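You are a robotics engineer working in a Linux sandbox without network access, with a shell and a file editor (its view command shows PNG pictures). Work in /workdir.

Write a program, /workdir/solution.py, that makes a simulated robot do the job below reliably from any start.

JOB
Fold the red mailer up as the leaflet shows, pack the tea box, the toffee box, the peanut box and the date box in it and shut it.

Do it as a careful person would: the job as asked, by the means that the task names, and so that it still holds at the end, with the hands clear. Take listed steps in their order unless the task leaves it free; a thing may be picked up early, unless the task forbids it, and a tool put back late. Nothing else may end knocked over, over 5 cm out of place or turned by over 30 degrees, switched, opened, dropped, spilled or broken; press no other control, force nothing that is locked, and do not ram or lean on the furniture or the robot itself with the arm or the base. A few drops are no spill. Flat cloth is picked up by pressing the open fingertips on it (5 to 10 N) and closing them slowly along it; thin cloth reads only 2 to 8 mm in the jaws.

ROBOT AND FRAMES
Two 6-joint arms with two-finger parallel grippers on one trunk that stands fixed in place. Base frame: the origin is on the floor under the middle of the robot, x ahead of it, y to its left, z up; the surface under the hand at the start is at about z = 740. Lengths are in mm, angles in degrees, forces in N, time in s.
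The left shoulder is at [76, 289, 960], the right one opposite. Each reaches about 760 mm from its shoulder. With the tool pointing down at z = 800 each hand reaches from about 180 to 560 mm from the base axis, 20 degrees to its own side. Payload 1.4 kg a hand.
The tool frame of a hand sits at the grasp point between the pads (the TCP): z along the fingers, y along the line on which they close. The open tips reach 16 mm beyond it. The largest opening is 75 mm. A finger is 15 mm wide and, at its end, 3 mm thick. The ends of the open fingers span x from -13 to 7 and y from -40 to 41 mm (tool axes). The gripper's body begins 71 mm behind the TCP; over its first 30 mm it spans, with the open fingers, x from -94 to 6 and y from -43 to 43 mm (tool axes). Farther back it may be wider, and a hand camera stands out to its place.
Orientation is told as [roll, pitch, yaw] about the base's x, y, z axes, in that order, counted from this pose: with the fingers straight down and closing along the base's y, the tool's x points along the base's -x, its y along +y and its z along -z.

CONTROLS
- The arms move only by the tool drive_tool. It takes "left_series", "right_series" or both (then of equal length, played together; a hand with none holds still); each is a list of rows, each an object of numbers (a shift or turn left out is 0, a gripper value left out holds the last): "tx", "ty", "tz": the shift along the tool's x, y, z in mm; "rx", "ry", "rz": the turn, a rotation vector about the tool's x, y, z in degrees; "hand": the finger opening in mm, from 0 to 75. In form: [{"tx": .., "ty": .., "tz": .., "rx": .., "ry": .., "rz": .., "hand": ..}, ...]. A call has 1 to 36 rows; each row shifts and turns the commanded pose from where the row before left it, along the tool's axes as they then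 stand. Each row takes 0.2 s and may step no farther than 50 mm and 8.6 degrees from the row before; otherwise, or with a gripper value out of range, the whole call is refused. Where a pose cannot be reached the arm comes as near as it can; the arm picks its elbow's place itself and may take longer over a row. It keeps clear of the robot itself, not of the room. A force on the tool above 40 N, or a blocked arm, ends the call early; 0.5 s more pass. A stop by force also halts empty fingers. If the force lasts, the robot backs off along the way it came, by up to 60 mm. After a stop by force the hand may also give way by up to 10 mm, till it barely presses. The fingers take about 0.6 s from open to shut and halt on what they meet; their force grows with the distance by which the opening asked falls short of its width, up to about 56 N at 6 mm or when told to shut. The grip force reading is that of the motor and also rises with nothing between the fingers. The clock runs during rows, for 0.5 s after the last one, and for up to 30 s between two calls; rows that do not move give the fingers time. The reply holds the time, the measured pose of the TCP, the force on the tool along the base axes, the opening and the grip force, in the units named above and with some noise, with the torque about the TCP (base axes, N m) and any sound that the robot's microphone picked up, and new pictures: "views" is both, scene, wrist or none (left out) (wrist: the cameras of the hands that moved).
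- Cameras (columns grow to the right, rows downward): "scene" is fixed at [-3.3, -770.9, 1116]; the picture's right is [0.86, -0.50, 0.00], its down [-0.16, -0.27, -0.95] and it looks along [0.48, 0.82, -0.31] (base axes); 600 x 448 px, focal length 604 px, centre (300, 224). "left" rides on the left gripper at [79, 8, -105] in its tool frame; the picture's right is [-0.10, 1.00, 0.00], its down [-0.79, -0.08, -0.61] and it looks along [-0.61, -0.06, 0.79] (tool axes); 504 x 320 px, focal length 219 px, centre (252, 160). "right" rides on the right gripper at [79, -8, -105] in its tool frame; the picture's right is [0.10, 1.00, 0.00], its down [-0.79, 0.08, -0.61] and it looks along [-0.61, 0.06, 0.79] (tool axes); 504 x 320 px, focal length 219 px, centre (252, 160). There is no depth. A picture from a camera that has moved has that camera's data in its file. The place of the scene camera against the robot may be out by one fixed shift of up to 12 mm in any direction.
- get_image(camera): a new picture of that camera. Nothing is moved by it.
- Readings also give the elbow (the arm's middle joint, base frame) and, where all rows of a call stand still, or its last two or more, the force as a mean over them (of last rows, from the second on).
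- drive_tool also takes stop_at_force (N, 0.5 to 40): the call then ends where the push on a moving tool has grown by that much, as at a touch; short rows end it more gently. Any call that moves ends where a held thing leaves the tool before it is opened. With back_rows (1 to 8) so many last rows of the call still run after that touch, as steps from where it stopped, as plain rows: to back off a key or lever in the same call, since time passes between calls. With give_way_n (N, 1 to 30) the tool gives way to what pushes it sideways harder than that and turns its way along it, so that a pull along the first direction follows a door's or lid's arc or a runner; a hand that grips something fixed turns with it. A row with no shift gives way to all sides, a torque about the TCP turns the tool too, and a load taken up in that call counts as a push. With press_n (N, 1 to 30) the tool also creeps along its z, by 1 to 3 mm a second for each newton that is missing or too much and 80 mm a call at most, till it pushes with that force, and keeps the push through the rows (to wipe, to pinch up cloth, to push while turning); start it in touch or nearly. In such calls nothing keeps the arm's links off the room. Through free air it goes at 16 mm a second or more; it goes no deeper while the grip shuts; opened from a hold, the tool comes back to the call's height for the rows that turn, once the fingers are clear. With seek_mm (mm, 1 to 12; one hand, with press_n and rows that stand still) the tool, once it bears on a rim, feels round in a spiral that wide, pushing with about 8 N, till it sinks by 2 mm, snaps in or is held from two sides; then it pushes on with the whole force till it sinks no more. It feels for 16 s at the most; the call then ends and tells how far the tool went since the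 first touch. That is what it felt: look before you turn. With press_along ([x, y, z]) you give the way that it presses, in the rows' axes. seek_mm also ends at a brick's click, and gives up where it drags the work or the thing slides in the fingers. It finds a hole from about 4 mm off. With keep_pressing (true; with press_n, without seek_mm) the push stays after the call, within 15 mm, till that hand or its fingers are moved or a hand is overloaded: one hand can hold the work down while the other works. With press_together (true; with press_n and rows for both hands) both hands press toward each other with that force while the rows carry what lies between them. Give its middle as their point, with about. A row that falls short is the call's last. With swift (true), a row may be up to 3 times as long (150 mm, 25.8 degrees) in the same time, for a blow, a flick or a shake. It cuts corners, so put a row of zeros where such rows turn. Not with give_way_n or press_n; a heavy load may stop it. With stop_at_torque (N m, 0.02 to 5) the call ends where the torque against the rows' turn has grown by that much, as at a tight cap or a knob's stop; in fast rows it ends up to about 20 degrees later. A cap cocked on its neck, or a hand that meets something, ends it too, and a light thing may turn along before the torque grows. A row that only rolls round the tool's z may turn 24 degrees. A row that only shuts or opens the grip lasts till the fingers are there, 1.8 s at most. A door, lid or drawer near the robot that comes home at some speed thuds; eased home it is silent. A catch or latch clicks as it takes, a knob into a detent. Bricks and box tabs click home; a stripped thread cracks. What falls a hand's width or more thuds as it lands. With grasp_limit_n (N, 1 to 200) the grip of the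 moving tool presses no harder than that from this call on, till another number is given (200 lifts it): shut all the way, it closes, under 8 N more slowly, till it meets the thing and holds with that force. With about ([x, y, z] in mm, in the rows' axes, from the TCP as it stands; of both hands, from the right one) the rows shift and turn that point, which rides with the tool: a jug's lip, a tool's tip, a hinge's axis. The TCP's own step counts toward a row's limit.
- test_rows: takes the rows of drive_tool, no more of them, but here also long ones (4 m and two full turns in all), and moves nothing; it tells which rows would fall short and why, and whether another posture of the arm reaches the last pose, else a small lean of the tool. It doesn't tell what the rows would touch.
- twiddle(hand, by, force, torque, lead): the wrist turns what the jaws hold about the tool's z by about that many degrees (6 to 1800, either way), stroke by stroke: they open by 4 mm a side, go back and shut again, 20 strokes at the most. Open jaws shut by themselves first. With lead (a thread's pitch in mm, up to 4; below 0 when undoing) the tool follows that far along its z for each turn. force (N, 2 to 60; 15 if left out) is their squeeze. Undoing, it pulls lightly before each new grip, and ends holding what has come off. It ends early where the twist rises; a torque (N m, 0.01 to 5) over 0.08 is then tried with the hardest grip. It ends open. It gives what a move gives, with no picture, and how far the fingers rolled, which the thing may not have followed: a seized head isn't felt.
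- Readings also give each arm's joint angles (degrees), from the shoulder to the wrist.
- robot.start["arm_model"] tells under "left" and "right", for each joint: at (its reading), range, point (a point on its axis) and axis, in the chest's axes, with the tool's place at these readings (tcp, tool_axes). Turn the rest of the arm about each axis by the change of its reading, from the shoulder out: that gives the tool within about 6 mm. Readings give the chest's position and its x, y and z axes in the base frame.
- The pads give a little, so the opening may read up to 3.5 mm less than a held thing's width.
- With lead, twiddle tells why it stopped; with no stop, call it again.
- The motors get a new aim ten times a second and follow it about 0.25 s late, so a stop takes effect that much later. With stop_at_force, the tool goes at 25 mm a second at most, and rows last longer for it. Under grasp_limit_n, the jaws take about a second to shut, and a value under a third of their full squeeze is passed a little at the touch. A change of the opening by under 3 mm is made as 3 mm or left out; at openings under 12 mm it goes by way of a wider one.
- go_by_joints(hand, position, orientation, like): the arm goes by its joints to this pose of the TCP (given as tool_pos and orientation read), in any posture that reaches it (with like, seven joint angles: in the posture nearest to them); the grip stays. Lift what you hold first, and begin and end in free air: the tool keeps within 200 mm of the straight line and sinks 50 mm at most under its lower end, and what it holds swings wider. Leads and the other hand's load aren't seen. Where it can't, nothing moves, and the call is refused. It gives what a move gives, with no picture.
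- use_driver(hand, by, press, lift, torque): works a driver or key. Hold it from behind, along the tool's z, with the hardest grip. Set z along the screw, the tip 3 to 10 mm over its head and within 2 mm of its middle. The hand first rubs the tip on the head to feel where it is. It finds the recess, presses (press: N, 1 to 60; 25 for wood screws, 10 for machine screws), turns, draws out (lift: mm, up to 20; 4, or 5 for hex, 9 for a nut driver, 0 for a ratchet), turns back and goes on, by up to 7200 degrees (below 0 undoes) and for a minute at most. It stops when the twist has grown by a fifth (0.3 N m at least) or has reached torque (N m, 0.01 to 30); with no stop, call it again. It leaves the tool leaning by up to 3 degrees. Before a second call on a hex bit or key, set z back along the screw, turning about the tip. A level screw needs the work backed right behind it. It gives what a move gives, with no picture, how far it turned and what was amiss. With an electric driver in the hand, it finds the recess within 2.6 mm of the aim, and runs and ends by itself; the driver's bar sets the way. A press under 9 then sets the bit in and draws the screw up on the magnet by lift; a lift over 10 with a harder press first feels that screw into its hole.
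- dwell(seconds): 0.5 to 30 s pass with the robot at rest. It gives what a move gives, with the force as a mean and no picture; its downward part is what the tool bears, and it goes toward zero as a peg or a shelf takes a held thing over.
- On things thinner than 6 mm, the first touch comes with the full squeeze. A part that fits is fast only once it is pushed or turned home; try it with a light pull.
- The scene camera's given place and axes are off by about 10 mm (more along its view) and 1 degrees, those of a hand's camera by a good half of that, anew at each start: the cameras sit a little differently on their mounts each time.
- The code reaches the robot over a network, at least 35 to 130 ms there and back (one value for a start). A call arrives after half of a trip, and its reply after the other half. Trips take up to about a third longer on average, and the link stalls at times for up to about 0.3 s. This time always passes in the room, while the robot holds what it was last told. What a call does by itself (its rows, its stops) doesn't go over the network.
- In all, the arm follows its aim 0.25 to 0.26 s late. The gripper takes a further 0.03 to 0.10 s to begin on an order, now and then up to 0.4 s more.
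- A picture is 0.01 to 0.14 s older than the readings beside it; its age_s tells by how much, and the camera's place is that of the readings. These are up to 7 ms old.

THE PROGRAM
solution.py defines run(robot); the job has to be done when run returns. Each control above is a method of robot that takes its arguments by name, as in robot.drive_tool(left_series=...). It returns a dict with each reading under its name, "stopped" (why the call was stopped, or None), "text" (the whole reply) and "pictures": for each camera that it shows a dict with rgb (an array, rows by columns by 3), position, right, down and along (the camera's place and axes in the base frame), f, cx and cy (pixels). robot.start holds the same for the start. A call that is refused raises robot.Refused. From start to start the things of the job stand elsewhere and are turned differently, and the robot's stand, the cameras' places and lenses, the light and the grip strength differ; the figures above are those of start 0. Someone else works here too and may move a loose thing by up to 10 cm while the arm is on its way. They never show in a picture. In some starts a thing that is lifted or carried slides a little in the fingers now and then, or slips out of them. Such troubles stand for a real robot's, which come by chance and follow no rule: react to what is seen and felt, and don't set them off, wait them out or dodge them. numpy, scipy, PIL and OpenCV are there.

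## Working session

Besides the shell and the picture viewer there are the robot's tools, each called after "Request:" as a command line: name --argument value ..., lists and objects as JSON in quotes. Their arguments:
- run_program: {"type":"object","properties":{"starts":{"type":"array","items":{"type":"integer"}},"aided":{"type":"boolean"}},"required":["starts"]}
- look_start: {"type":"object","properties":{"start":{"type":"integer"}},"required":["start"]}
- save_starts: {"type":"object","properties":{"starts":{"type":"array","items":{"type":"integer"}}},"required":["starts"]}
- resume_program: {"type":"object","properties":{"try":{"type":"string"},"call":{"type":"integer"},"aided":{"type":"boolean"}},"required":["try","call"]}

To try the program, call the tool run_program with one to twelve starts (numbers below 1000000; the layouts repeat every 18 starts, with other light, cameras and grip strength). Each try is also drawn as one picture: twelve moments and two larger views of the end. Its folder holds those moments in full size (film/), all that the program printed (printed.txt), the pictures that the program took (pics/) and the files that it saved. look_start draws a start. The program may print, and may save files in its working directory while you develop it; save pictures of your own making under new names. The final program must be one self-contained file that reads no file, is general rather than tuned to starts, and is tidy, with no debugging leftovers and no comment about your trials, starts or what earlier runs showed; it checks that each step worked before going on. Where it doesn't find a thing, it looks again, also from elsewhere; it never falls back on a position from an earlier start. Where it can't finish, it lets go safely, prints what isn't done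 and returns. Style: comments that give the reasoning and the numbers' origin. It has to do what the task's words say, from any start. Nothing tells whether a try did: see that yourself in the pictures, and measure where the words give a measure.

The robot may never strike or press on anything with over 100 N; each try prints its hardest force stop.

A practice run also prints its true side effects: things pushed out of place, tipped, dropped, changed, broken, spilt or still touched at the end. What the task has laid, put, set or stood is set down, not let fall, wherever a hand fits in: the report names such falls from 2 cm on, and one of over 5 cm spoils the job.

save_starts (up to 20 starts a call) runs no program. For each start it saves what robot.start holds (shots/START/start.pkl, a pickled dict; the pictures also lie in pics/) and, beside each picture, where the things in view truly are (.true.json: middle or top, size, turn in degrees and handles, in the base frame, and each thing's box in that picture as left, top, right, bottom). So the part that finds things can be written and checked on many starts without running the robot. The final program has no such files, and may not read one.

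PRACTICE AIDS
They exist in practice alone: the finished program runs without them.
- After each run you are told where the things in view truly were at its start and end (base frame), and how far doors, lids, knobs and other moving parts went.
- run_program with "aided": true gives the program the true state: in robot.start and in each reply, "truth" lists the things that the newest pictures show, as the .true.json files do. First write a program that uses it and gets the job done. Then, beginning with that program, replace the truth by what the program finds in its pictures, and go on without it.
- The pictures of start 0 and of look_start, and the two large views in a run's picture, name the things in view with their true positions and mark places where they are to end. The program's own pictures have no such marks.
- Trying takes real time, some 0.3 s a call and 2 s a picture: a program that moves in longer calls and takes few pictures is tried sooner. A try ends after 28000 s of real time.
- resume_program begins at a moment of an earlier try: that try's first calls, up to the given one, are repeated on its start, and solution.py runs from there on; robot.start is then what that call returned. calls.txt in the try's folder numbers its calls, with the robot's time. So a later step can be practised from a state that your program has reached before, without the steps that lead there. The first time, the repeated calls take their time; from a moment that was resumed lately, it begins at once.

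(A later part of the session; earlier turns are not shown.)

```bash
cd /workdir; cat src/2_shapes.py src/3_vision.py
```

```text
# ---------------------------------------------------------------------------------------------------------- things

class Thing:
    """Flat plates of one colour, joined by hinges, that rest on the table.

    plates: name -> (parent, point on the hinge, hinge axis, outline), all as the plates lie when unfolded.
    colour: (hue, its tolerance, least and most saturation).
    """

    def __init__(self, name, plates, thickness, colour):
        self.name, self.plates, self.thickness, self.colour = name, plates, thickness, colour
        self.pose = np.zeros(3)                                 # x, y, yaw
        self.lift = 0                                           # height of what it rests on, over the table
        self.angles = {name: 0.0 for name in list(plates)[1:]}
        self.moves = np.eye(len(plates), dtype=bool)            # [i, j]: plate j goes along when plate i is turned
        self.chart = np.full((1200, 1200), -1, np.int16)        # the plate at each half millimetre
        outlines = [np.array(plate[3], float) for plate in plates.values()]
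        for index, (parent, *_) in enumerate(plates.values()):
            if parent:
                self.moves[:, index] |= self.moves[:, self.index(parent)]
            cv2.fillPoly(self.chart, [np.int32((outlines[index][:, ::-1] * 2 + 600).round())], index)
        rim = [(*point, *unit(b - a), index) for index, outline in enumerate(outlines)
               for a, b in zip(outline, np.roll(outline, -1, 0))
               for point in np.linspace(a, b, 2 * int(np.linalg.norm(b - a) / 4) + 1)[1::2]]
        rim = np.array(rim)
        self.rim, self.rim_plate = np.c_[rim[:, :2], 0 * rim[:, 0]], rim[:, 4].astype(int)
        self.rim_way = np.c_[rim[:, 2:4], 0 * rim[:, 0]]
        spots = [(*point, thickness / 2, index) for index, outline in enumerate(outlines)
                 for point in grid(*(np.linspace(a + 2, b - 2, 2 + int((b - a) / 16))
                                     for a, b in zip(outline.min(0), outline.max(0))))
                 if self.plate_at(point) == index]
        self.spots, self.spot_plate = np.array(spots)[:, :3], np.array(spots)[:, 3].astype(int)

    def index(self, plate):
        return list(self.plates).index(plate)

    def plate_at(self, points):
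        cells = np.clip(points[..., :2] * 2 + 600.5, 0, 1199).astype(int)
        return self.chart[cells[..., 0], cells[..., 1]]

    @property
    def base(self):
        return on_table(*self.pose) @ frame(origin=Z * self.lift)

    def frames(self):
        """For each plate, the motion from its unfolded place to where it is now."""
        frames = {}
        for name, (parent, point, axis, _) in self.plates.items():
            frames[name] = self.base if not parent else frames[parent] @ about(
                vec(*point, self.thickness / 2), vec(*axis, 0) * self.angles[name])
        return np.array(list(frames.values()))

    @staticmethod
    def place(frames, plates, points):
        return np.einsum('nij,nj->ni', frames[plates, :3, :3], points) + frames[plates, :3, 3]

    def surface(self):
        """Points all over the thing, in the base frame."""
        points = np.vstack([self.spots, self.rim + Z * self.thickness])
        return self.place(self.frames(), np.r_[self.spot_plate, self.rim_plate], points)

    def depth(self, frames, eye, rays):
        """How far along each ray from the eye the nearest plate lies."""
        eyes = np.einsum('pi,pij->pj', eye - frames[:, :3, 3], frames[:, :3, :3])[:, None]
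        rays = rays @ frames[:, :3, :3]
        nearest = np.full(rays.shape[1], np.inf)
        for layer in np.linspace(0, self.thickness, 2 + int(self.thickness / 4)):
            far = (layer - eyes[..., 2]) / (rays[..., 2] + 1e-12)
            hit = self.plate_at(eyes[..., :2] + far[..., None] * rays[..., :2]) == np.arange(len(frames))[:, None]
            nearest = np.minimum(nearest, np.where(hit & (far > 0), far, np.inf).min(0))
        return nearest


def make_mailer():
    """The blank as measured from rectified pictures: origin in the middle of its floor, x toward the lid, y left.
    A positive angle lifts a plate off the table."""
    def both(half):
        return half + [(x, -y) for x, y in half[::-1]]

    plates = {
        'floor': (None, None, None, both([(-51.5, 93.25), (51.5, 93.25)])),
        'front': ('floor', (-51.5, 0), (0, 1), both([(-101.8, 1), (-104.6, 7), (-111.8, 10), (-111.8, 90), (-51.5, 90)])),
        'back': ('floor', (51.5, 0), (0, -1), both([(51.5, 90), (112.4, 90)])),
        'lid': ('back', (112.4, 0), (0, -1), both([(112.4, 82), (212, 82)])),
        'tuck': ('lid', (212, 0), (0, -1), both([(212, 76), (248, 76), (257, 73), (263.5, 67), (266.6, 58)]))}
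    ear = [(55, 90), (55, 131), (59, 135), (95, 135), (109.7, 110), (110.3, 90)]
    wing = [(113, 82), (117, 93), (122.5, 102), (131.5, 112), (143.5, 122), (157, 132), (186.5, 132), (204, 82)]
    for side, s in SIGN.items():
        for name, parent, outline in (
                ('front ear', 'front', [(-x, y) for x, y in ear]), ('back ear', 'back', ear), ('wing', 'lid', wing),
                ('outer', 'floor', [(-53, 93.25), (-53, 154.4), (53, 154.4), (53, 93.25)]),
                ('ridge', side + ' outer', [(-49.3, 154.4), (-49, 161.1), (49, 161.1), (49.3, 154.4)]),
                ('inner', side + ' ridge', [(-49, 161.1), (-46, 218), (46, 218), (49, 161.1)])):
            plates[f'{side} {name}'] = (parent, (0, s * outline[0][1]), (s, 0), [(x, s * y) for x, y in outline])
    return Thing('mailer', plates, 3, (1, 11, .42, 1))


BOX_LENGTH, BOX_WIDTH, BOX_HEIGHT = 60, 36, 18
# Hues and saturations that cover the boxes' lit and shaded faces under differing light.
BOX_COLOURS = {'tea box': (137, 35, .16, 1), 'toffee box': (341, 14, .19, .52),
               'peanut box': (40, 11, .33, 1), 'date box': (298, 24, .19, 1)}


def make_box(name):
    outline = np.array([(-1, -1), (1, -1), (1, 1), (-1, 1)]) * (BOX_WIDTH / 2, BOX_LENGTH / 2)
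    return Thing(name, {'box': (None, None, None, outline)}, BOX_HEIGHT, BOX_COLOURS[name])


# ---------------------------------------------------------------------------------------------------------- seeing

FOCUS = vec(0, 0, 220)                          # a camera's own small error is a turn about this point, and a shift
PLAY = vec(.17, .17, .17, .9, .9, .9)           # its spread: what play in the joints leaves after calibration
OPEN_TIPS = np.array([(5.5, -38.7, 16), (5.5, 38.7, 16)])   # the open fingers' ends as their own camera sees them


def told_camera(data):
    axes = np.column_stack([data['right'], data['down'], data['along']])
    return frame(pointing(axes[:, 2], axes[:, 0]), data['position'])


def sample(image, pixels):
    """Bilinear lookup at an array of (column, row); 0 outside the picture."""
    flat = np.float32(pixels).reshape(-1, 2)
    rows = np.resize(flat, (len(flat) // 1000 + 1, 1000, 2))    # remap takes no very long rows
    values = cv2.remap(image, rows, None, cv2.INTER_LINEAR)
    return values.reshape(-1, *image.shape[2:])[:len(flat)].reshape(*pixels.shape[:-1], *image.shape[2:])


class Picture:
    """A picture, its camera's calibrated place, and where the robot hides the view."""

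    def __init__(self, rig, name, data):
        self.rig, self.name, self.told = rig, name, told_camera(data)
        self.focal, self.centre = data['f'], vec(data['cx'], data['cy']) - .5
        self.rgb = np.float32(data['rgb'])
        self.hsv = cv2.cvtColor(cv2.GaussianBlur(self.rgb, (0, 0), .7) / 255, cv2.COLOR_RGB2HSV)
        self.slip, self.masks = np.zeros(6), {}
        if name in SIGN:
            self.motors = joint_angles(name, self.told @ inverse(rig.arms[name].mount))
        self.mounted = self.place_for(rig.arms[name].error if name in SIGN else rig.scene_error)
        self.clear = self.clear_view()

    def place_for(self, error):
        if self.name not in SIGN:
            return self.told @ frame(turn(error[:3]), error[3:])
        arm = self.rig.arms[self.name]
        return arm.links(self.motors, error)[-1] @ arm.camera_mount(error)

    @property
    def camera(self):
        return self.mounted @ about(FOCUS, self.slip[:3], self.slip[3:])

    def project(self, points, camera=None):
        seen = carry(inverse(self.camera if camera is None else camera), points)
        return seen[..., :2] / seen[..., 2:].clip(5) * self.focal + self.centre

    def rays(self, pixels):
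        return unit(np.c_[(pixels - self.centre) / self.focal, np.ones(len(pixels))]) @ self.camera[:3, :3].T

    def clear_view(self):
        """1 where neither the arms' model nor anything dark grey (grippers, trunk) is in the way."""
        value, grey = self.hsv[..., 2], self.hsv[..., 1] < .2
        hidden = cv2.morphologyEx(np.uint8(grey & (value < .3)), cv2.MORPH_OPEN, np.ones((7, 7)))
        view = inverse(self.camera)
        for arm in self.rig.arms.values():
            solids = hand_solids(arm.hand, round(arm.opening))
            for solid in solids[:-2] if arm.hand == self.name else solids:
                corners = carry(arm.links(arm.motors)[-1], solid)
                if carry(view, corners)[:, 2].min() > 10:
                    cv2.fillConvexPoly(hidden, cv2.convexHull(np.int32(self.project(corners))), 1)
            balls = arm.limbs(arm.motors)
            for ball, seen in zip(balls, carry(view, balls)):
                if seen[2] > 70:
                    cv2.circle(hidden, np.int32(self.project(ball)).tolist(), int(38 * self.focal / seen[2]), 1, -1)
        hidden[[0, -1]] = hidden[:, [0, -1]] = 1
        return np.float32(1 - cv2.dilate(hidden, np.ones((9, 9))))

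    def mask(self, colour):
        """Two channels: whether a pixel has this colour, and how much of it there is (linear in the light)."""
        if colour not in self.masks:
            hue, tolerance, least, most = colour
            saturation = self.hsv[..., 1]
            mask = (abs(wrap(self.hsv[..., 0] - hue)) < tolerance) & (saturation > least) & (saturation <= most)
            mask = cv2.morphologyEx(np.float32(mask), cv2.MORPH_CLOSE, np.ones((3, 3)))     # over creases and print
            mask = cv2.morphologyEx(mask, cv2.MORPH_OPEN, np.ones((3, 3)))                  # less colour fringes
            self.masks[colour] = np.dstack([mask, self.rgb @ np.float32(cos(hue - vec(0, 120, 240)))])
        return self.masks[colour]

    def evidence(self, colour):
        """1 where the colour is, -1 where it plainly isn't, 0 where the robot is in the way."""
        mask = self.mask(colour)[..., 0]
        return mask - (1 - mask) * self.clear


def search(thing, pictures, reach, step):
    """Move the thing, within `reach` of its pose, to where most of it lies on its colour. Returns that share."""
    spots = carry(inverse(thing.base), thing.place(thing.frames(), thing.spot_plate, thing.spots))
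    spots = spots[::1 + len(spots) // 200]
    maps = [cv2.GaussianBlur(picture.evidence(thing.colour), (0, 0), 1.5) for picture in pictures]
    reach, step = vec(*reach), vec(*step)
    for _ in range(4):
        xs, ys, yaws = (at + s * np.arange(-(r // s), r // s + 1) for at, r, s in zip(thing.pose, reach, step))
        shifts, best = grid(xs, ys, [TABLE + thing.lift]), -np.inf
        for yaw in yaws:
            points = shifts[:, None] + spots @ turn(yaw * Z).T
            scores = sum(sample(image, picture.project(points)).mean(1) for picture, image in zip(pictures, maps))
            if scores.max() > best:
                best, thing.pose = scores.max(), vec(*shifts[scores.argmax(), :2], yaw)
        reach, step = step * 1.01, step / 2
    return best


def outline_matches(thing, picture, reach):
    """Pair points of the model's silhouette with the colour's border, up to `reach` pixels across the outline.
    Returns their plates, unfolded places, outward normals and matched pixels, and how many points were in view."""
    frames, plates = thing.frames(), np.tile(thing.rim_plate, 2)
    low, high, ahead = (picture.project(thing.place(frames, plates, np.tile(thing.rim + shift, (2, 1))))
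                        for shift in (0, Z * thing.thickness, thing.rim_way))
    normals = unit(ahead - low)[:, ::-1] * (1, -1) * np.repeat([1, -1], len(thing.rim))[:, None]
    upper = ((high - low) * normals).sum(1) > 0                 # which face of the plate makes the outline there
    pixels = np.where(upper[:, None], high, low)
    keep = np.flatnonzero((sample(picture.clear, pixels + 2 * normals) > .99)
                          & (np.linalg.norm(ahead - low, axis=1) > .15))
    keep = keep[np.isinf(thing.depth(frames, picture.camera[:3, 3], picture.rays((pixels + 2.5 * normals)[keep])))]
    offsets = np.arange(-reach - 3, reach + 3.1, .5)
    lines = pixels[keep, None] + offsets[:, None] * normals[keep, None]
    inside, amount = np.moveaxis(sample(picture.mask(thing.colour), lines), -1, 0)
    fall = amount[:, 3:-7] - amount[:, 7:-3]                    # over 2 px, at the offsets from -reach - 0.5 on
    border = (inside[:, :-12] + inside[:, 3:-9] > .7) & (inside[:, 12:] < .5) & (sample(picture.clear, lines[:, 12:]) > .5)
    peaks = fall[:, 1:-1] * border * (fall[:, 1:-1] >= np.maximum(fall[:, :-2], fall[:, 2:]))
    at = (peaks / (1 + (offsets[6:-6] / reach) ** 2)).argmax(1)
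    rows = np.flatnonzero(peaks[np.arange(len(at)), at] > 6)    # well over the grain
    before, peak, after = (fall[rows, at[rows] + k] for k in range(3))
    offset = offsets[at[rows] + 6] + (after - before) / (4 * (2 * peak - before - after) + 1e-6)
    found = keep[rows]
    points = np.tile(thing.rim, (2, 1))[found] + upper[found, None] * Z * thing.thickness
    return plates[found], points, normals[found], pixels[found] + offset[:, None] * normals[found], len(keep)


def fit(thing, pictures, reaches, pose=(15, 15, 8), hinges=3, play=PLAY):
    """Fit pose, hinge angles and each camera's slip to the outline (robust Gauss-Newton). The keyword arguments
    tell how far each may be from what is now believed. Returns the share of the outline that is where it should be."""
    names, own = list(thing.angles), 3 + len(thing.angles)
    prior = np.r_[thing.pose, list(thing.angles.values()), np.ravel([picture.slip for picture in pictures])]
    stiffness = np.r_[pose, np.broadcast_to(hinges, len(names)), np.tile(play, len(pictures))].clip(1e-3) ** -2.
    state = prior
    for reach in reaches:
        matches = [outline_matches(thing, picture, reach) for picture in pictures]
        for _ in range(3):
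            frames, agreeing = thing.frames(), 0
            normal, slope = np.diag(stiffness), stiffness * (state - prior)
            for n, (picture, (plates, unfolded, normals, targets, _)) in enumerate(zip(pictures, matches)):
                points, camera = thing.place(frames, plates, unfolded), picture.camera
                seen = carry(inverse(camera), points)
                miss = ((picture.project(points) - targets) * normals).sum(1)
                gain = np.c_[normals, -(normals * seen[:, :2]).sum(1) / seen[:, 2]] * picture.focal / seen[:, 2:]
                rows = np.zeros((len(miss), len(state)))
                rows[:, own + 6 * n:own + 6 * n + 6] = -np.c_[np.radians(np.cross(seen - FOCUS, gain)), gain]
                gain = gain @ camera[:3, :3].T                  # pixels of miss per mm that a point moves
                rows[:, :3] = np.c_[gain[:, :2], np.radians(np.cross(points - frames[0, :3, 3], gain)[:, 2])]
                for k, name in enumerate(names, 1):
                    _, point, axis, _ = thing.plates[name]
                    lever = points - carry(frames[k], vec(*point, thing.thickness / 2))
                    swing = np.cross(frames[k, :3, :2] @ axis, lever)
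                    rows[:, 2 + k] = np.radians((swing * gain).sum(1)) * thing.moves[k, plates]
                weights = .5 / (1 + (miss / max(.7, reach / 4)) ** 2)
                normal += rows.T @ (rows * weights[:, None])
                slope += rows.T @ (weights * miss)
                agreeing += (abs(miss) < 1.5).sum()
            state = state - np.linalg.solve(normal, slope)
            thing.pose, thing.angles = state[:3], dict(zip(names, state[3:own]))
            for n, picture in enumerate(pictures):
                part = slice(own + 6 * n, own + 6 * n + 6)
                picture.slip, picture.doubt = state[part], np.linalg.inv(normal[part, part])
    return agreeing / max(sum(match[4] for match in matches), 12)


def scan(thing, pictures, name, angles):
    """Set a hinge to the angle at which its plates' edges lie best on edges in the pictures. This also works for
    red before red, where there is no silhouette."""
    moving = thing.moves[thing.index(name)]
    rim, spots, scores = moving[thing.rim_plate], moving[thing.spot_plate], []
    evidence = [picture.evidence(thing.colour) for picture in pictures]
    shades = [np.log(cv2.GaussianBlur(picture.rgb[..., 0], (0, 0), .7) + 25) for picture in pictures]
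    for angle in angles:
        thing.angles[name] = angle
        frames, score = thing.frames(), 0
        points, ahead = (thing.place(frames, thing.rim_plate[rim], thing.rim[rim] + Z * thing.thickness / 2 + shift)
                         for shift in (0, thing.rim_way[rim]))
        inner = thing.place(frames, thing.spot_plate[spots], thing.spots[spots])
        for picture, colour, shade in zip(pictures, evidence, shades):
            eye, pixels = picture.camera[:3, 3], picture.project(points)
            along = picture.project(ahead) - pixels
            visible = thing.depth(frames, eye, unit(points - eye)) > np.linalg.norm(points - eye, axis=1) - 6
            across = sample(shade, pixels[:, None] + np.arange(-3, 4)[:, None] * (unit(along)[:, None, ::-1] * (1, -1)))
            contrast = abs(across[:, 2:] - across[:, :-2]).max(1)
            weights = visible * sample(picture.clear, pixels) * np.linalg.norm(along, axis=1).clip(0, 1.2)
            score += weights @ np.log(contrast.clip(.04, .2) / .08)
            score += 2 * sample(colour, picture.project(inner)).clip(-1, 0).sum()
        scores.append(score)
    thing.angles[name] = angles[np.argmax(scores)]


def fingertips_in(picture):
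    """Pixels of the ends of the fully open fingers, None where one doesn't stand out from what is behind it."""
    mount, found = picture.rig.arms[picture.name].mount, []
    for tip in OPEN_TIPS:
        end = picture.project(tip, mount)
        along = unit(end - picture.project(tip - 20 * Z, mount))
        steps = np.arange(-28, 28, .25)
        pixels = end + steps[:, None, None] * along + steps[:, None] * (along[1], -along[0])
        value = sample(picture.rgb[..., 0].copy(), pixels)     # red: alike for the table and the card
        dark, bright = np.percentile(value[:60], 4), np.median(value[150:])
        shape = cv2.morphologyEx(np.uint8(value < (dark + bright) / 2), cv2.MORPH_OPEN, np.ones((9, 9)))
        count, labels, stats, _ = cv2.connectedComponentsWithStats(shape)
        found.append(None)
        if count > 1 and bright > 1.7 * dark:
            rows, columns = np.nonzero(labels == 1 + stats[1:, cv2.CC_STAT_AREA].argmax())
            if rows.min() == 0 and 40 < rows.max() < 200:
                found[-1] = pixels[rows.max(), int(columns[rows > rows.max() - 10].mean() + .5)]
    return found


def calibrate(rig, blank, pictures):
    """Fit the errors of both arms and of the scene camera, and the blank's pose, to pictures of the flat blank."""
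    believed, sights = blank.pose, []
    for picture in pictures:
        picture.slip = np.zeros(6)
        search(blank, [picture], (60, 60, 12), (12, 12, 4))
        if fit(blank, [picture], (20, 12, 7, 4, 2), pose=(0, 0, 0), hinges=0, play=PLAY * 30) > .6:
            whiten = np.linalg.cholesky(np.linalg.inv(picture.doubt + np.diag(PLAY ** 2))).T
            sights.append((picture, inverse(blank.base) @ picture.camera, whiten))
        blank.pose = believed
    names = [picture.name for picture, _, _ in sights]
    if min(names.count('left'), names.count('right')) < 2:
        raise Setback("the hands' cameras didn't make out the flat blank")
    tips = {}                                                   # they tie each camera to its own fingers
    for hand in SIGN:
        for finger, pixels in enumerate(zip(*[fingertips_in(p) for p in pictures if p.name == hand])):
            pixels = [pixel for pixel in pixels if pixel is not None]
            if len(pixels) > 2:
                tips[hand, finger] = np.median(pixels, 0)

    def errors(x):
        return {'left': ARM_ERROR + x[:21] * ARM_SPREAD, 'right': ARM_ERROR + x[21:42] * ARM_SPREAD,
                'scene': x[42:48] * SCENE_SPREAD}

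    def misses(x):
        error, base, result = errors(x), on_table(*(believed + x[48:])), [x[:48]]
        for picture, camera, whiten in sights:
            slip = inverse(picture.place_for(error[picture.name])) @ base @ camera
            result.append(whiten @ np.r_[turn_vector(slip), carry(slip, FOCUS) - FOCUS])
        for (hand, finger), pixel in tips.items():
            mount = rig.arms[hand].camera_mount(error[hand])
            result.append((sights[names.index(hand)][0].project(OPEN_TIPS[finger], mount) - pixel) / .6)
        return np.concatenate(result)

    x = np.zeros(51)
    for tolerance in (100, 30, 8, 3, 3):                        # Gauss-Newton, ever less trusting of outliers
        miss = misses(x)
        slopes = np.array([misses(x + nudge) - miss for nudge in np.eye(len(x)) / 100]).T * 100
        weights = np.r_[np.ones(48), (1 + (miss[48:] / tolerance) ** 2) ** -.5]
        x = x - np.linalg.lstsq(slopes * weights[:, None], miss * weights, rcond=None)[0]
    blank.pose, rig.scene_error = believed + x[48:], errors(x)['scene']
    for hand, arm in rig.arms.items():
        arm.error = errors(x)[hand]
        arm.goal = arm.way(arm.aim)
    for picture in pictures:
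        picture.slip, picture.mounted = np.zeros(6), picture.place_for(errors(x)[picture.name])
    return np.sqrt(np.mean(misses(x)[48:] ** 2))
```

```bash
cd /workdir; cat src/4_bench.py src/5_boxes.py
```

```text
# ------------------------------------------------------------------------------------------------------- the bench

WORK_POSE = vec(410, 0, 0)                      # where both arms reach every crease with joint travel to spare
BLANK_MIDDLE = vec(36, 0, 3)                    # centre of the smallest circle round the blank
# Poses are written for the right hand in the mailer's frame, and mirrored for the left.
HOME = Way((-10, -175, 205), leaning(0, -5, -90))               # clear of the raised lid, with all the mailer in view
# Views of the blank that turn each wrist joint about as widely as the folds will.
TOUR = [Way(view[:3], leaning(*view[3:])) for view in (
    (0, -160, 90, 0, -3, -90), (110, -160, 110, -10, -25, -65), (-10, -130, 120, -10, -38, -85),
    (0, -170, 130, 15, -15, -125), (-60, -110, 110, -28, -5, 180), (0, -120, 90, 5, -38, 165),
    (-40, -140, 70, 0, 5, 160), (-20, -150, 150, -5, -10, -160))]


class Side:
    """One hand at work and the other holding. Plans are written as if the right hand worked, on the right side."""

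    def __init__(self, bench, hand):
        self.bench, self.rig, self.mailer, self.hand, self.other = bench, bench.rig, bench.mailer, hand, OTHER[hand]

    def in_base(self, way):
        return (way if self.hand == 'right' else way.mirrored()).carried(self.mailer.base)

    def move(self, work=None, hold=None, grip=None, hold_grip=None, **options):
        paths = {hand: [self.in_base(way) for way in (path if isinstance(path, list) else [path])]
                 for hand, path in ((self.hand, work), (self.other, hold)) if path}
        grips = {hand: opening for hand, opening in ((self.hand, grip), (self.other, hold_grip)) if opening is not None}
        self.rig.move(paths, grips, **options)

    def tip(self):
        """Where the working tip has got to."""
        arm = self.rig.arms[self.hand]
        return carry(inverse(self.mailer.base), arm.way(arm.motors, arm.goal.tip).place) * (1, -SIGN[self.hand], 1)

    def plate(self, name):
        return name if name in self.mailer.plates else f'{self.hand} {name}'.replace('_', ' ')

    def angle(self, name):
        return self.mailer.angles[self.plate(name)]

    def expect(self, **hinges):
        """Note for the next look where hinges should now be, as (usual, least, most)."""
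        for name, (usual, *span) in hinges.items():
            self.mailer.angles[self.plate(name)], self.bench.unsure[self.plate(name)] = usual, span


class Bench:
    """The robot and what it knows of the table."""

    def __init__(self, robot):
        self.rig, self.mailer, self.boxes = Rig(robot), make_mailer(), [make_box(name) for name in BOX_COLOURS]
        self.mailer.pose, self.unsure = WORK_POSE, {}

    def both(self, *ways, base=None, opening=75, **options):
        """Both hands along mirrored waypoints."""
        base = on_table(*self.mailer.pose.clip((370, -120, -10), (440, 120, 10))) if base is None else base
        self.rig.move({'right': [way.carried(base) for way in ways],
                       'left': [way.mirrored().carried(base) for way in ways]}, dict.fromkeys(SIGN, opening), **options)

    def withdraw(self):
        """From wherever a step broke off: stop pushing, let go, draw the fingers out along their length, go home."""
        for hand, arm in self.rig.arms.items():
            here = arm.way(arm.motors)
            out = here.by(*(-50 * here.axes[:, 2]))
            try:
                self.rig.move({hand: [here]}, {hand: min(arm.opening + 12, 75)}, wait=2)
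                self.rig.move({hand: [out, out.by(y=40 * SIGN[hand], z=max(TABLE + 150 - out.place[2], 0))]}, mm=25)
            except Setback as setback:
                print(f'The {hand} hand is hindered on its way out: {setback}')
        self.both(HOME)
        self.rig.find_commands()

    def look(self, *cameras):
        """Update the mailer's pose and hinges. If it isn't where it was left, search as far as it may be moved."""
        mailer = self.mailer
        pose, angles = mailer.pose, dict(mailer.angles)
        pictures = self.rig.pictures(*cameras)
        for reach in (None, (130, 130, 30), (200, 300, 180)):
            mailer.pose, mailer.angles = pose, dict(angles)
            for picture in pictures:
                picture.slip = np.zeros(6)
            if reach:
                search(mailer, pictures, reach, (16, 16, 10))
            fit(mailer, pictures, (12, 7, 4), hinges=[20 if name in self.unsure else 1 for name in angles])
            for name, (least, most) in self.unsure.items():
                scan(mailer, pictures, name, np.arange(least, most + 1, 3.))
            self.support = fit(mailer, pictures, (6, 3, 2))
            if self.support > .55:
                self.unsure = {}
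                return pictures
        mailer.pose, mailer.angles = pose, angles
        raise Setback("the mailer isn't seen as expected")

    def survey(self, views):
        """Find the flat blank, and calibrate on it from these views. Returns the pictures."""
        for hands in (HOME, HOME.by(-40, -120, 60)):            # the second time with the hands elsewhere
            self.both(hands)
            pictures = self.rig.pictures()
            self.mailer.pose = WORK_POSE
            if any(search(self.mailer, [picture], (200, 320, 180), (20, 20, 10)) > .55 for picture in pictures):
                break
        else:
            raise Setback("the flat mailer isn't in view")
        middle = carry(self.mailer.base, BLANK_MIDDLE)
        base = on_table(np.clip(middle[0] - BLANK_MIDDLE[0], 380, 420), np.clip(middle[1], -100, 100), 0)
        for view in views:
            self.both(view, base=base, wait=1)
            pictures += self.rig.pictures('left', 'right')
        self.both(HOME, base=base)
        pictures += self.rig.pictures('scene')
        self.misfit = calibrate(self.rig, self.mailer, pictures)
        if self.misfit > 2.5:                                   # about 1 if nothing has moved meanwhile
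            raise Setback("the views of the blank don't agree")
        return pictures

    def slide_blank(self):
        """One stroke toward the work pose. Two fingertips, 200 mm apart, press the blank and carry it along: their
        friction on the card (about 1) beats the card's on the table (about 0.4)."""
        middle, goal = carry(self.mailer.base, BLANK_MIDDLE), carry(on_table(*WORK_POSE), BLANK_MIDDLE)
        wanted = wrap(WORK_POSE[2] - self.mailer.pose[2])
        strokes = 1 + int(abs(wanted) / 70)                     # farther, and the hands would be one behind the other
        yaw = wanted / strokes
        pivot = goal - X * min(abs(wanted), 22)                 # turn a little nearer, clear of the leaflet
        stops = [(middle, -yaw / 2)] + [(pivot, yaw * share) for share in np.linspace(-.5, .5, 2 + int(abs(yaw) / 8))]
        stops += [(goal, yaw / 2)] * (strokes == 1)
        paths = {}
        for hand, s in SIGN.items():
            places = np.array([centre + 100 * s * heading(90 + angle) for centre, angle in stops])
            outward = places - (60, 300 * s, 0)
            ways = [Way(place, reaching(atan2(out[1], out[0]), np.interp(np.hypot(*out[:2]), (330, 620), (12, 42))))
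                    for place, out in zip(places, outward)]
            paths[hand] = [way.by(force=2.6 * unit(b.place - a.place) - 6 * Z)
                           for a, b in zip(ways, ways[1:]) if np.linalg.norm(b.place - a.place) > 1 for way in (a, b)]
        self.rig.move({hand: [path[0].by(z=70), path[0].by(z=10)] for hand, path in paths.items()}, dict.fromkeys(SIGN, 0))
        self.rig.move({hand: [path[0].by(z=-2), path[0].by(force=-6 * Z), *path] for hand, path in paths.items()}, mm=10)
        self.rig.move({hand: [path[-1].by(force=-3 * Z), path[-1].by(z=5), path[-1].by(z=70)]
                       for hand, path in paths.items()})
        self.mailer.pose = np.r_[stops[-1][0][:2] - BLANK_MIDDLE[0] * heading(self.mailer.pose[2] + yaw)[:2],
                                 wrap(self.mailer.pose[2] + yaw)]
        self.both(HOME)


# ------------------------------------------------------------------------------------------------- the small boxes

# Two rows of two on the tray's floor, 6 mm or more apart and clear of where the lid's wings and tuck go down. The jaws
# close across a box's length, and the hand leans to pass between the front wall and the raised lid: (place, grasp).
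SLOTS = [(vec(x, y, 3), Way((along, 0, 6), reaching(0, tilt)))
         for x, along, tilt in ((25, -9, 42), (-18, 5, 27)) for y in (35, -35)]
TURNS = [frame(turn(angle * Z)) for angle in (0, 180, 90, -90)]
GRASPS = [Way((tilt / 10, 0, 6), reaching(0, tilt)).carried(turned)
          for tilt in (10, 22, 0, 32, -12, 40, 46) for turned in TURNS]
ASIDE = 325                                     # boxes farther than this to the side are clear of the folding hands


@lru_cache(None)
def hand_faces(hand):
    """Planes of the open hand's solids, and where each solid's planes begin."""
    faces = [np.vstack([np.unique(ConvexHull(solid).equations.round(3), axis=0),
                        np.c_[np.eye(3), -solid.max(0)], np.c_[-np.eye(3), solid.min(0)]])
             for solid in hand_solids(hand, 75)]
    return np.vstack(faces), np.cumsum([0] + [len(planes) for planes in faces[:-1]])


class Packer:
    """Finds, picks and places the small boxes."""

    def __init__(self, bench):
        self.bench, self.rig, self.mailer, self.boxes = bench, bench.rig, bench.mailer, bench.boxes
        self.table_middle = self.mailer.pose[1]

    def seen(self, box, pictures, reach):
        """Look for the box within reach of where it was; its pose changes only if it is found."""
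        before = box.pose
        for picture in pictures:
            picture.slip = np.zeros(6)
        found = search(box, pictures, (reach, reach, 0), (12, 12, 1)) > .3
        if found:
            search(box, pictures, (12, 12, 90), (4, 4, 10))
            found = fit(box, pictures, (6, 4, 2), play=PLAY * 2) > .5 and 200 < box.pose[0] < 800
        if not found:
            box.pose = before
        return found

    def find(self, box, pictures=None):
        """Search the whole table: in the given pictures, then from over the middle and from over both sides."""
        box.lift = 0
        for view in ([None] if pictures else []) + [HOME, Way((0, -330, 210), leaning(-10, 0, 180))]:
            if view:
                self.bench.both(view)
            box.pose = vec(480, 0, 0)
            if self.seen(box, self.rig.pictures() if view else pictures, 660):
                return
        raise Setback(f"the {box.name} isn't in view")

    def room(self, hand, way, obstacles):
        """The least gap of hand and wrist to things, table, trunk and leaflet; a degree to a joint stop counts 3 mm."""
        arm = self.rig.arms[hand]
        leeway = 3 * (arm.leeway(way) - 4)
        if leeway < 0:
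            return leeway - 20
        planes, cuts = hand_faces(hand)
        things = np.maximum.reduceat(carry(inverse(way.tool), obstacles) @ planes[:, :3].T + planes[:, 3], cuts, 1)
        body = carry(way.tool, np.vstack(hand_solids(hand, 75)[4:]))
        balls = arm.limbs(arm.motors_for(way))[-9:]
        wrist = np.linalg.norm(balls[:, None] - obstacles[::4], axis=2).min() - 42
        trunk = [np.maximum(points[:, 0] - 140, points[:, 2] - 893).min() - 25 for points in (body, balls - 38)]
        leaflet = max(670, way.place[0] + 45) - max(body[:, 0].max(), balls[:, 0].max())
        return min(leeway, things.min(), wrist, body[:, 2].min() - TABLE - 4, leaflet, *trunk, 15)

    def route(self, hand, start, end, obstacles):
        """Waypoints from one pose in the air to another: straight, else round the mailer's side, else over it."""
        arm, best = self.rig.arms[hand], (-np.inf, None)
        middle = arm.between(start, end, .5)
        wide, top = middle.by(y=330 * SIGN[hand] - middle.place[1]), TABLE + 250
        for path in ([end], [wide, end], [wide.by(z=70), end], [middle.by(z=top - middle.place[2]), end]):
            room = min(self.room(hand, arm.between(a, b, share), obstacles)
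                       for a, b in zip([start] + path, path) for share in np.linspace(.1, .9, 9))
            if room > best[0]:
                best = room, path
            if room > 10:
                break
        return best[1]

    def obstacles(self, box):
        return np.vstack([thing.surface() for thing in (self.mailer, *self.boxes) if thing is not box])

    def grasps(self, box, grasps):
        """The grasps that a hand can make with 4 mm to spare, as (room, hand, grasp)."""
        obstacles = self.obstacles(box)
        options = [(min(self.room(hand, grasp.carried(box.base).by(z=up), obstacles) for up in (0, 45)), hand, grasp)
                   for hand in SIGN if box.pose[1] * SIGN[hand] > -60 for grasp in grasps]
        return [option for option in options if option[0] > 4]

    def go(self, hand, box, way, **options):
        """Bring one hand to a pose in the air, while the other waits wide of the mailer."""
        obstacles, other = self.obstacles(box), OTHER[hand]
        waiting = Way((400, 330 * SIGN[other], TABLE + 170), reaching(0, 15))
        self.rig.move({h: self.route(h, self.rig.arms[h].goal, goal, obstacles)
                       for h, goal in ((hand, way), (other, waiting))}, **options)

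    def pick(self, box, hand, grasp):
        """Grip the box where the hand's own camera finds it, and lift it just over the other boxes."""
        arm, planned = self.rig.arms[hand], box.pose
        self.go(hand, box, grasp.carried(box.base).by(z=45), grips={hand: 75})
        if not self.seen(box, self.rig.pictures(hand), 24):
            raise Setback(f'the {box.name} is no longer there')
        box.pose[2] = planned[2] + wrap(box.pose[2] - planned[2], 180)
        way = grasp.carried(box.base)
        if self.room(hand, way, self.obstacles(box)) < 0:
            raise Setback(f'the {box.name} lies otherwise than planned')
        self.rig.move({hand: [way.by(z=30), way.by(z=4), way.by(z=-7)]}, mm=12)     # till the tips feel the table
        height = arm.way(arm.motors).place[2] - way.place[2]
        if height > 7:
            raise Setback(f'a finger came down on top of the {box.name}')
        way = way.by(z=height + 2.5)
        self.rig.move({hand: [way]})
        self.rig.move({hand: [way]}, {hand: 0}, wait=6, grasp_limit_n=9)            # light carton: a gentle grip
        self.check_held(box, hand, grasp)
        self.rig.move({hand: [way.by(z=30)]}, mm=15)
        self.check_held(box, hand, grasp)

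    def check_held(self, box, hand, grasp):
        if abs(self.rig.arms[hand].opening - abs(grasp.axes[:2, 1]) @ (BOX_WIDTH, BOX_LENGTH)) > 5:
            raise Setback(f"the {box.name} isn't square in the jaws")

    def put(self, hand, way, up):
        """Set the held box down from just above, open the jaws a little and rise."""
        self.rig.move({hand: [way.by(z=-1.5)]}, mm=8)
        self.rig.move(grips={hand: min(self.rig.arms[hand].opening + 6, 75)}, wait=2)
        self.rig.move({hand: [way.by(z=10), way.by(z=20), way.by(z=up)]}, mm=25)

    def set_aside(self, box):
        """Carry the box to a free spot beside the work, lying the way that it will be packed."""
        options, obstacles, plans = self.grasps(box, GRASPS), self.obstacles(box), []
        if not options:
            return self.drag(box)
        for x, y in grid((400, 480, 440, 520, 360), (345, 390, 435)):
            for rank, (room, hand, grasp) in enumerate(options):
                spot = vec(x, y * SIGN[hand])
                if np.linalg.norm(obstacles[:, :2] - spot, axis=1).min() < 58 or abs(spot[1] - self.table_middle) > 555:
                    continue
                for yaw in (0, 180):
                    way = grasp.carried(on_table(*spot, yaw))
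                    merit = min(room, self.room(hand, way, obstacles)) - rank / 8 - y / 20 - (x not in (400, 480))
                    plans.append((merit, hand, grasp, way, vec(*spot, yaw)))
        if not plans:
            raise Setback(f'there is no free spot for the {box.name}')
        _, hand, grasp, way, pose = max(plans, key=lambda plan: plan[0])
        if self.room(hand, way, obstacles) < 3:
            return self.drag(box)
        self.pick(box, hand, grasp)
        self.go(hand, box, way.by(z=28), mm=30)
        self.check_held(box, hand, grasp)
        self.put(hand, way, 50)
        box.pose = pose
        if not self.seen(box, self.rig.pictures(hand), 24):
            raise Setback(f"the {box.name} isn't where it was put")

    def drag(self, box):
        """Where the jaws can't get round the box, a fingertip on its top slides it toward open table."""
        hand = 'left' if box.pose[1] > 0 else 'right'
        top, obstacles = carry(box.base, BOX_HEIGHT * Z), self.obstacles(box)
        azimuth = atan2(top[1] - 300 * SIGN[hand], top[0] - 60)
        way = max((Way(top, reaching(azimuth + off, tilt)) for tilt in (20, 35, 45, 52) for off in (0, -40, 40)),
                  key=lambda option: self.room(hand, option.by(z=10), obstacles))
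        if self.room(hand, way, obstacles) < 0:
            raise Setback(f'the {box.name} is out of reach')
        pull = unit(vec(400, 350 * SIGN[hand], top[2]) - top)
        end = way.by(*(70 * pull))
        self.go(hand, box, way.by(z=25), grips={hand: 14})
        self.rig.move({hand: [way, way.by(force=-4 * Z), way.by(force=1.7 * pull - 4 * Z),
                              end.by(force=1.7 * pull - 4 * Z), end, end.by(z=35)]}, mm=8)
        self.rig.move(grips={hand: 75})
        if not self.seen(box, self.rig.pictures(hand), 100):
            raise Setback(f'the {box.name} is lost from view')

    def in_the_way(self, box):
        """Whether the blank on its way to the work pose, or the hands at work there, would meet the box."""
        shift = carry(on_table(*WORK_POSE), BLANK_MIDDLE) - carry(self.mailer.base, BLANK_MIDDLE) - 10 * X
        swept = self.mailer.surface()[:, None] + np.linspace(0, 1, 12)[:, None] * shift
        return abs(box.pose[1]) < ASIDE or np.linalg.norm(swept[..., :2] - box.pose[:2], axis=2).min() < 42

    def pack(self, box):
        """Put the box in the next free slot; if it lies badly for that, only lay it right."""
        taken = [carry(inverse(self.mailer.base), other.base[:3, 3]) for other in self.boxes if other.lift]
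        free = [slot for slot in SLOTS if all(np.linalg.norm(slot[0] - place) > 22 for place in taken)]
        place, held = min(free, key=lambda slot: -3 * slot[0][0] - slot[0][1] * np.sign(box.pose[1]))
        options = self.grasps(box, [held.carried(turned) for turned in TURNS[:2]])
        if not options:
            return self.set_aside(box)
        _, hand, grasp = max(options, key=lambda option: option[0])
        self.pick(box, hand, grasp)
        gate = held.by(-10, 190 * SIGN[hand], 30)
        self.go(hand, box, gate.carried(self.mailer.base), mm=30)
        self.bench.look()
        over = held.by(min(place[0], 12), place[1], 80)         # 16 mm over the walls
        path = gate.by(z=50), over, held.by(*place[:2], 50), held.by(*place[:2], 28)
        self.rig.move({hand: [way.carried(self.mailer.base) for way in path]}, mm=25)
        self.check_held(box, hand, grasp)
        self.put(hand, held.by(*place).carried(self.mailer.base), 50)
        self.rig.move({hand: [way.carried(self.mailer.base) for way in (over, Way((-40, place[1], 100), reaching(0, 22)))]},
                      {hand: 75})
        box.pose, box.lift = np.r_[carry(self.mailer.base, place)[:2], self.mailer.pose[2]], 3
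        seen = self.seen(box, self.rig.pictures(hand), 24)
        self.rig.move({hand: [Way((-40, 200 * SIGN[hand], 110), reaching(0, 22)).carried(self.mailer.base)]})
        if not seen:
            raise Setback(f"the {box.name} isn't seen in the mailer")
```

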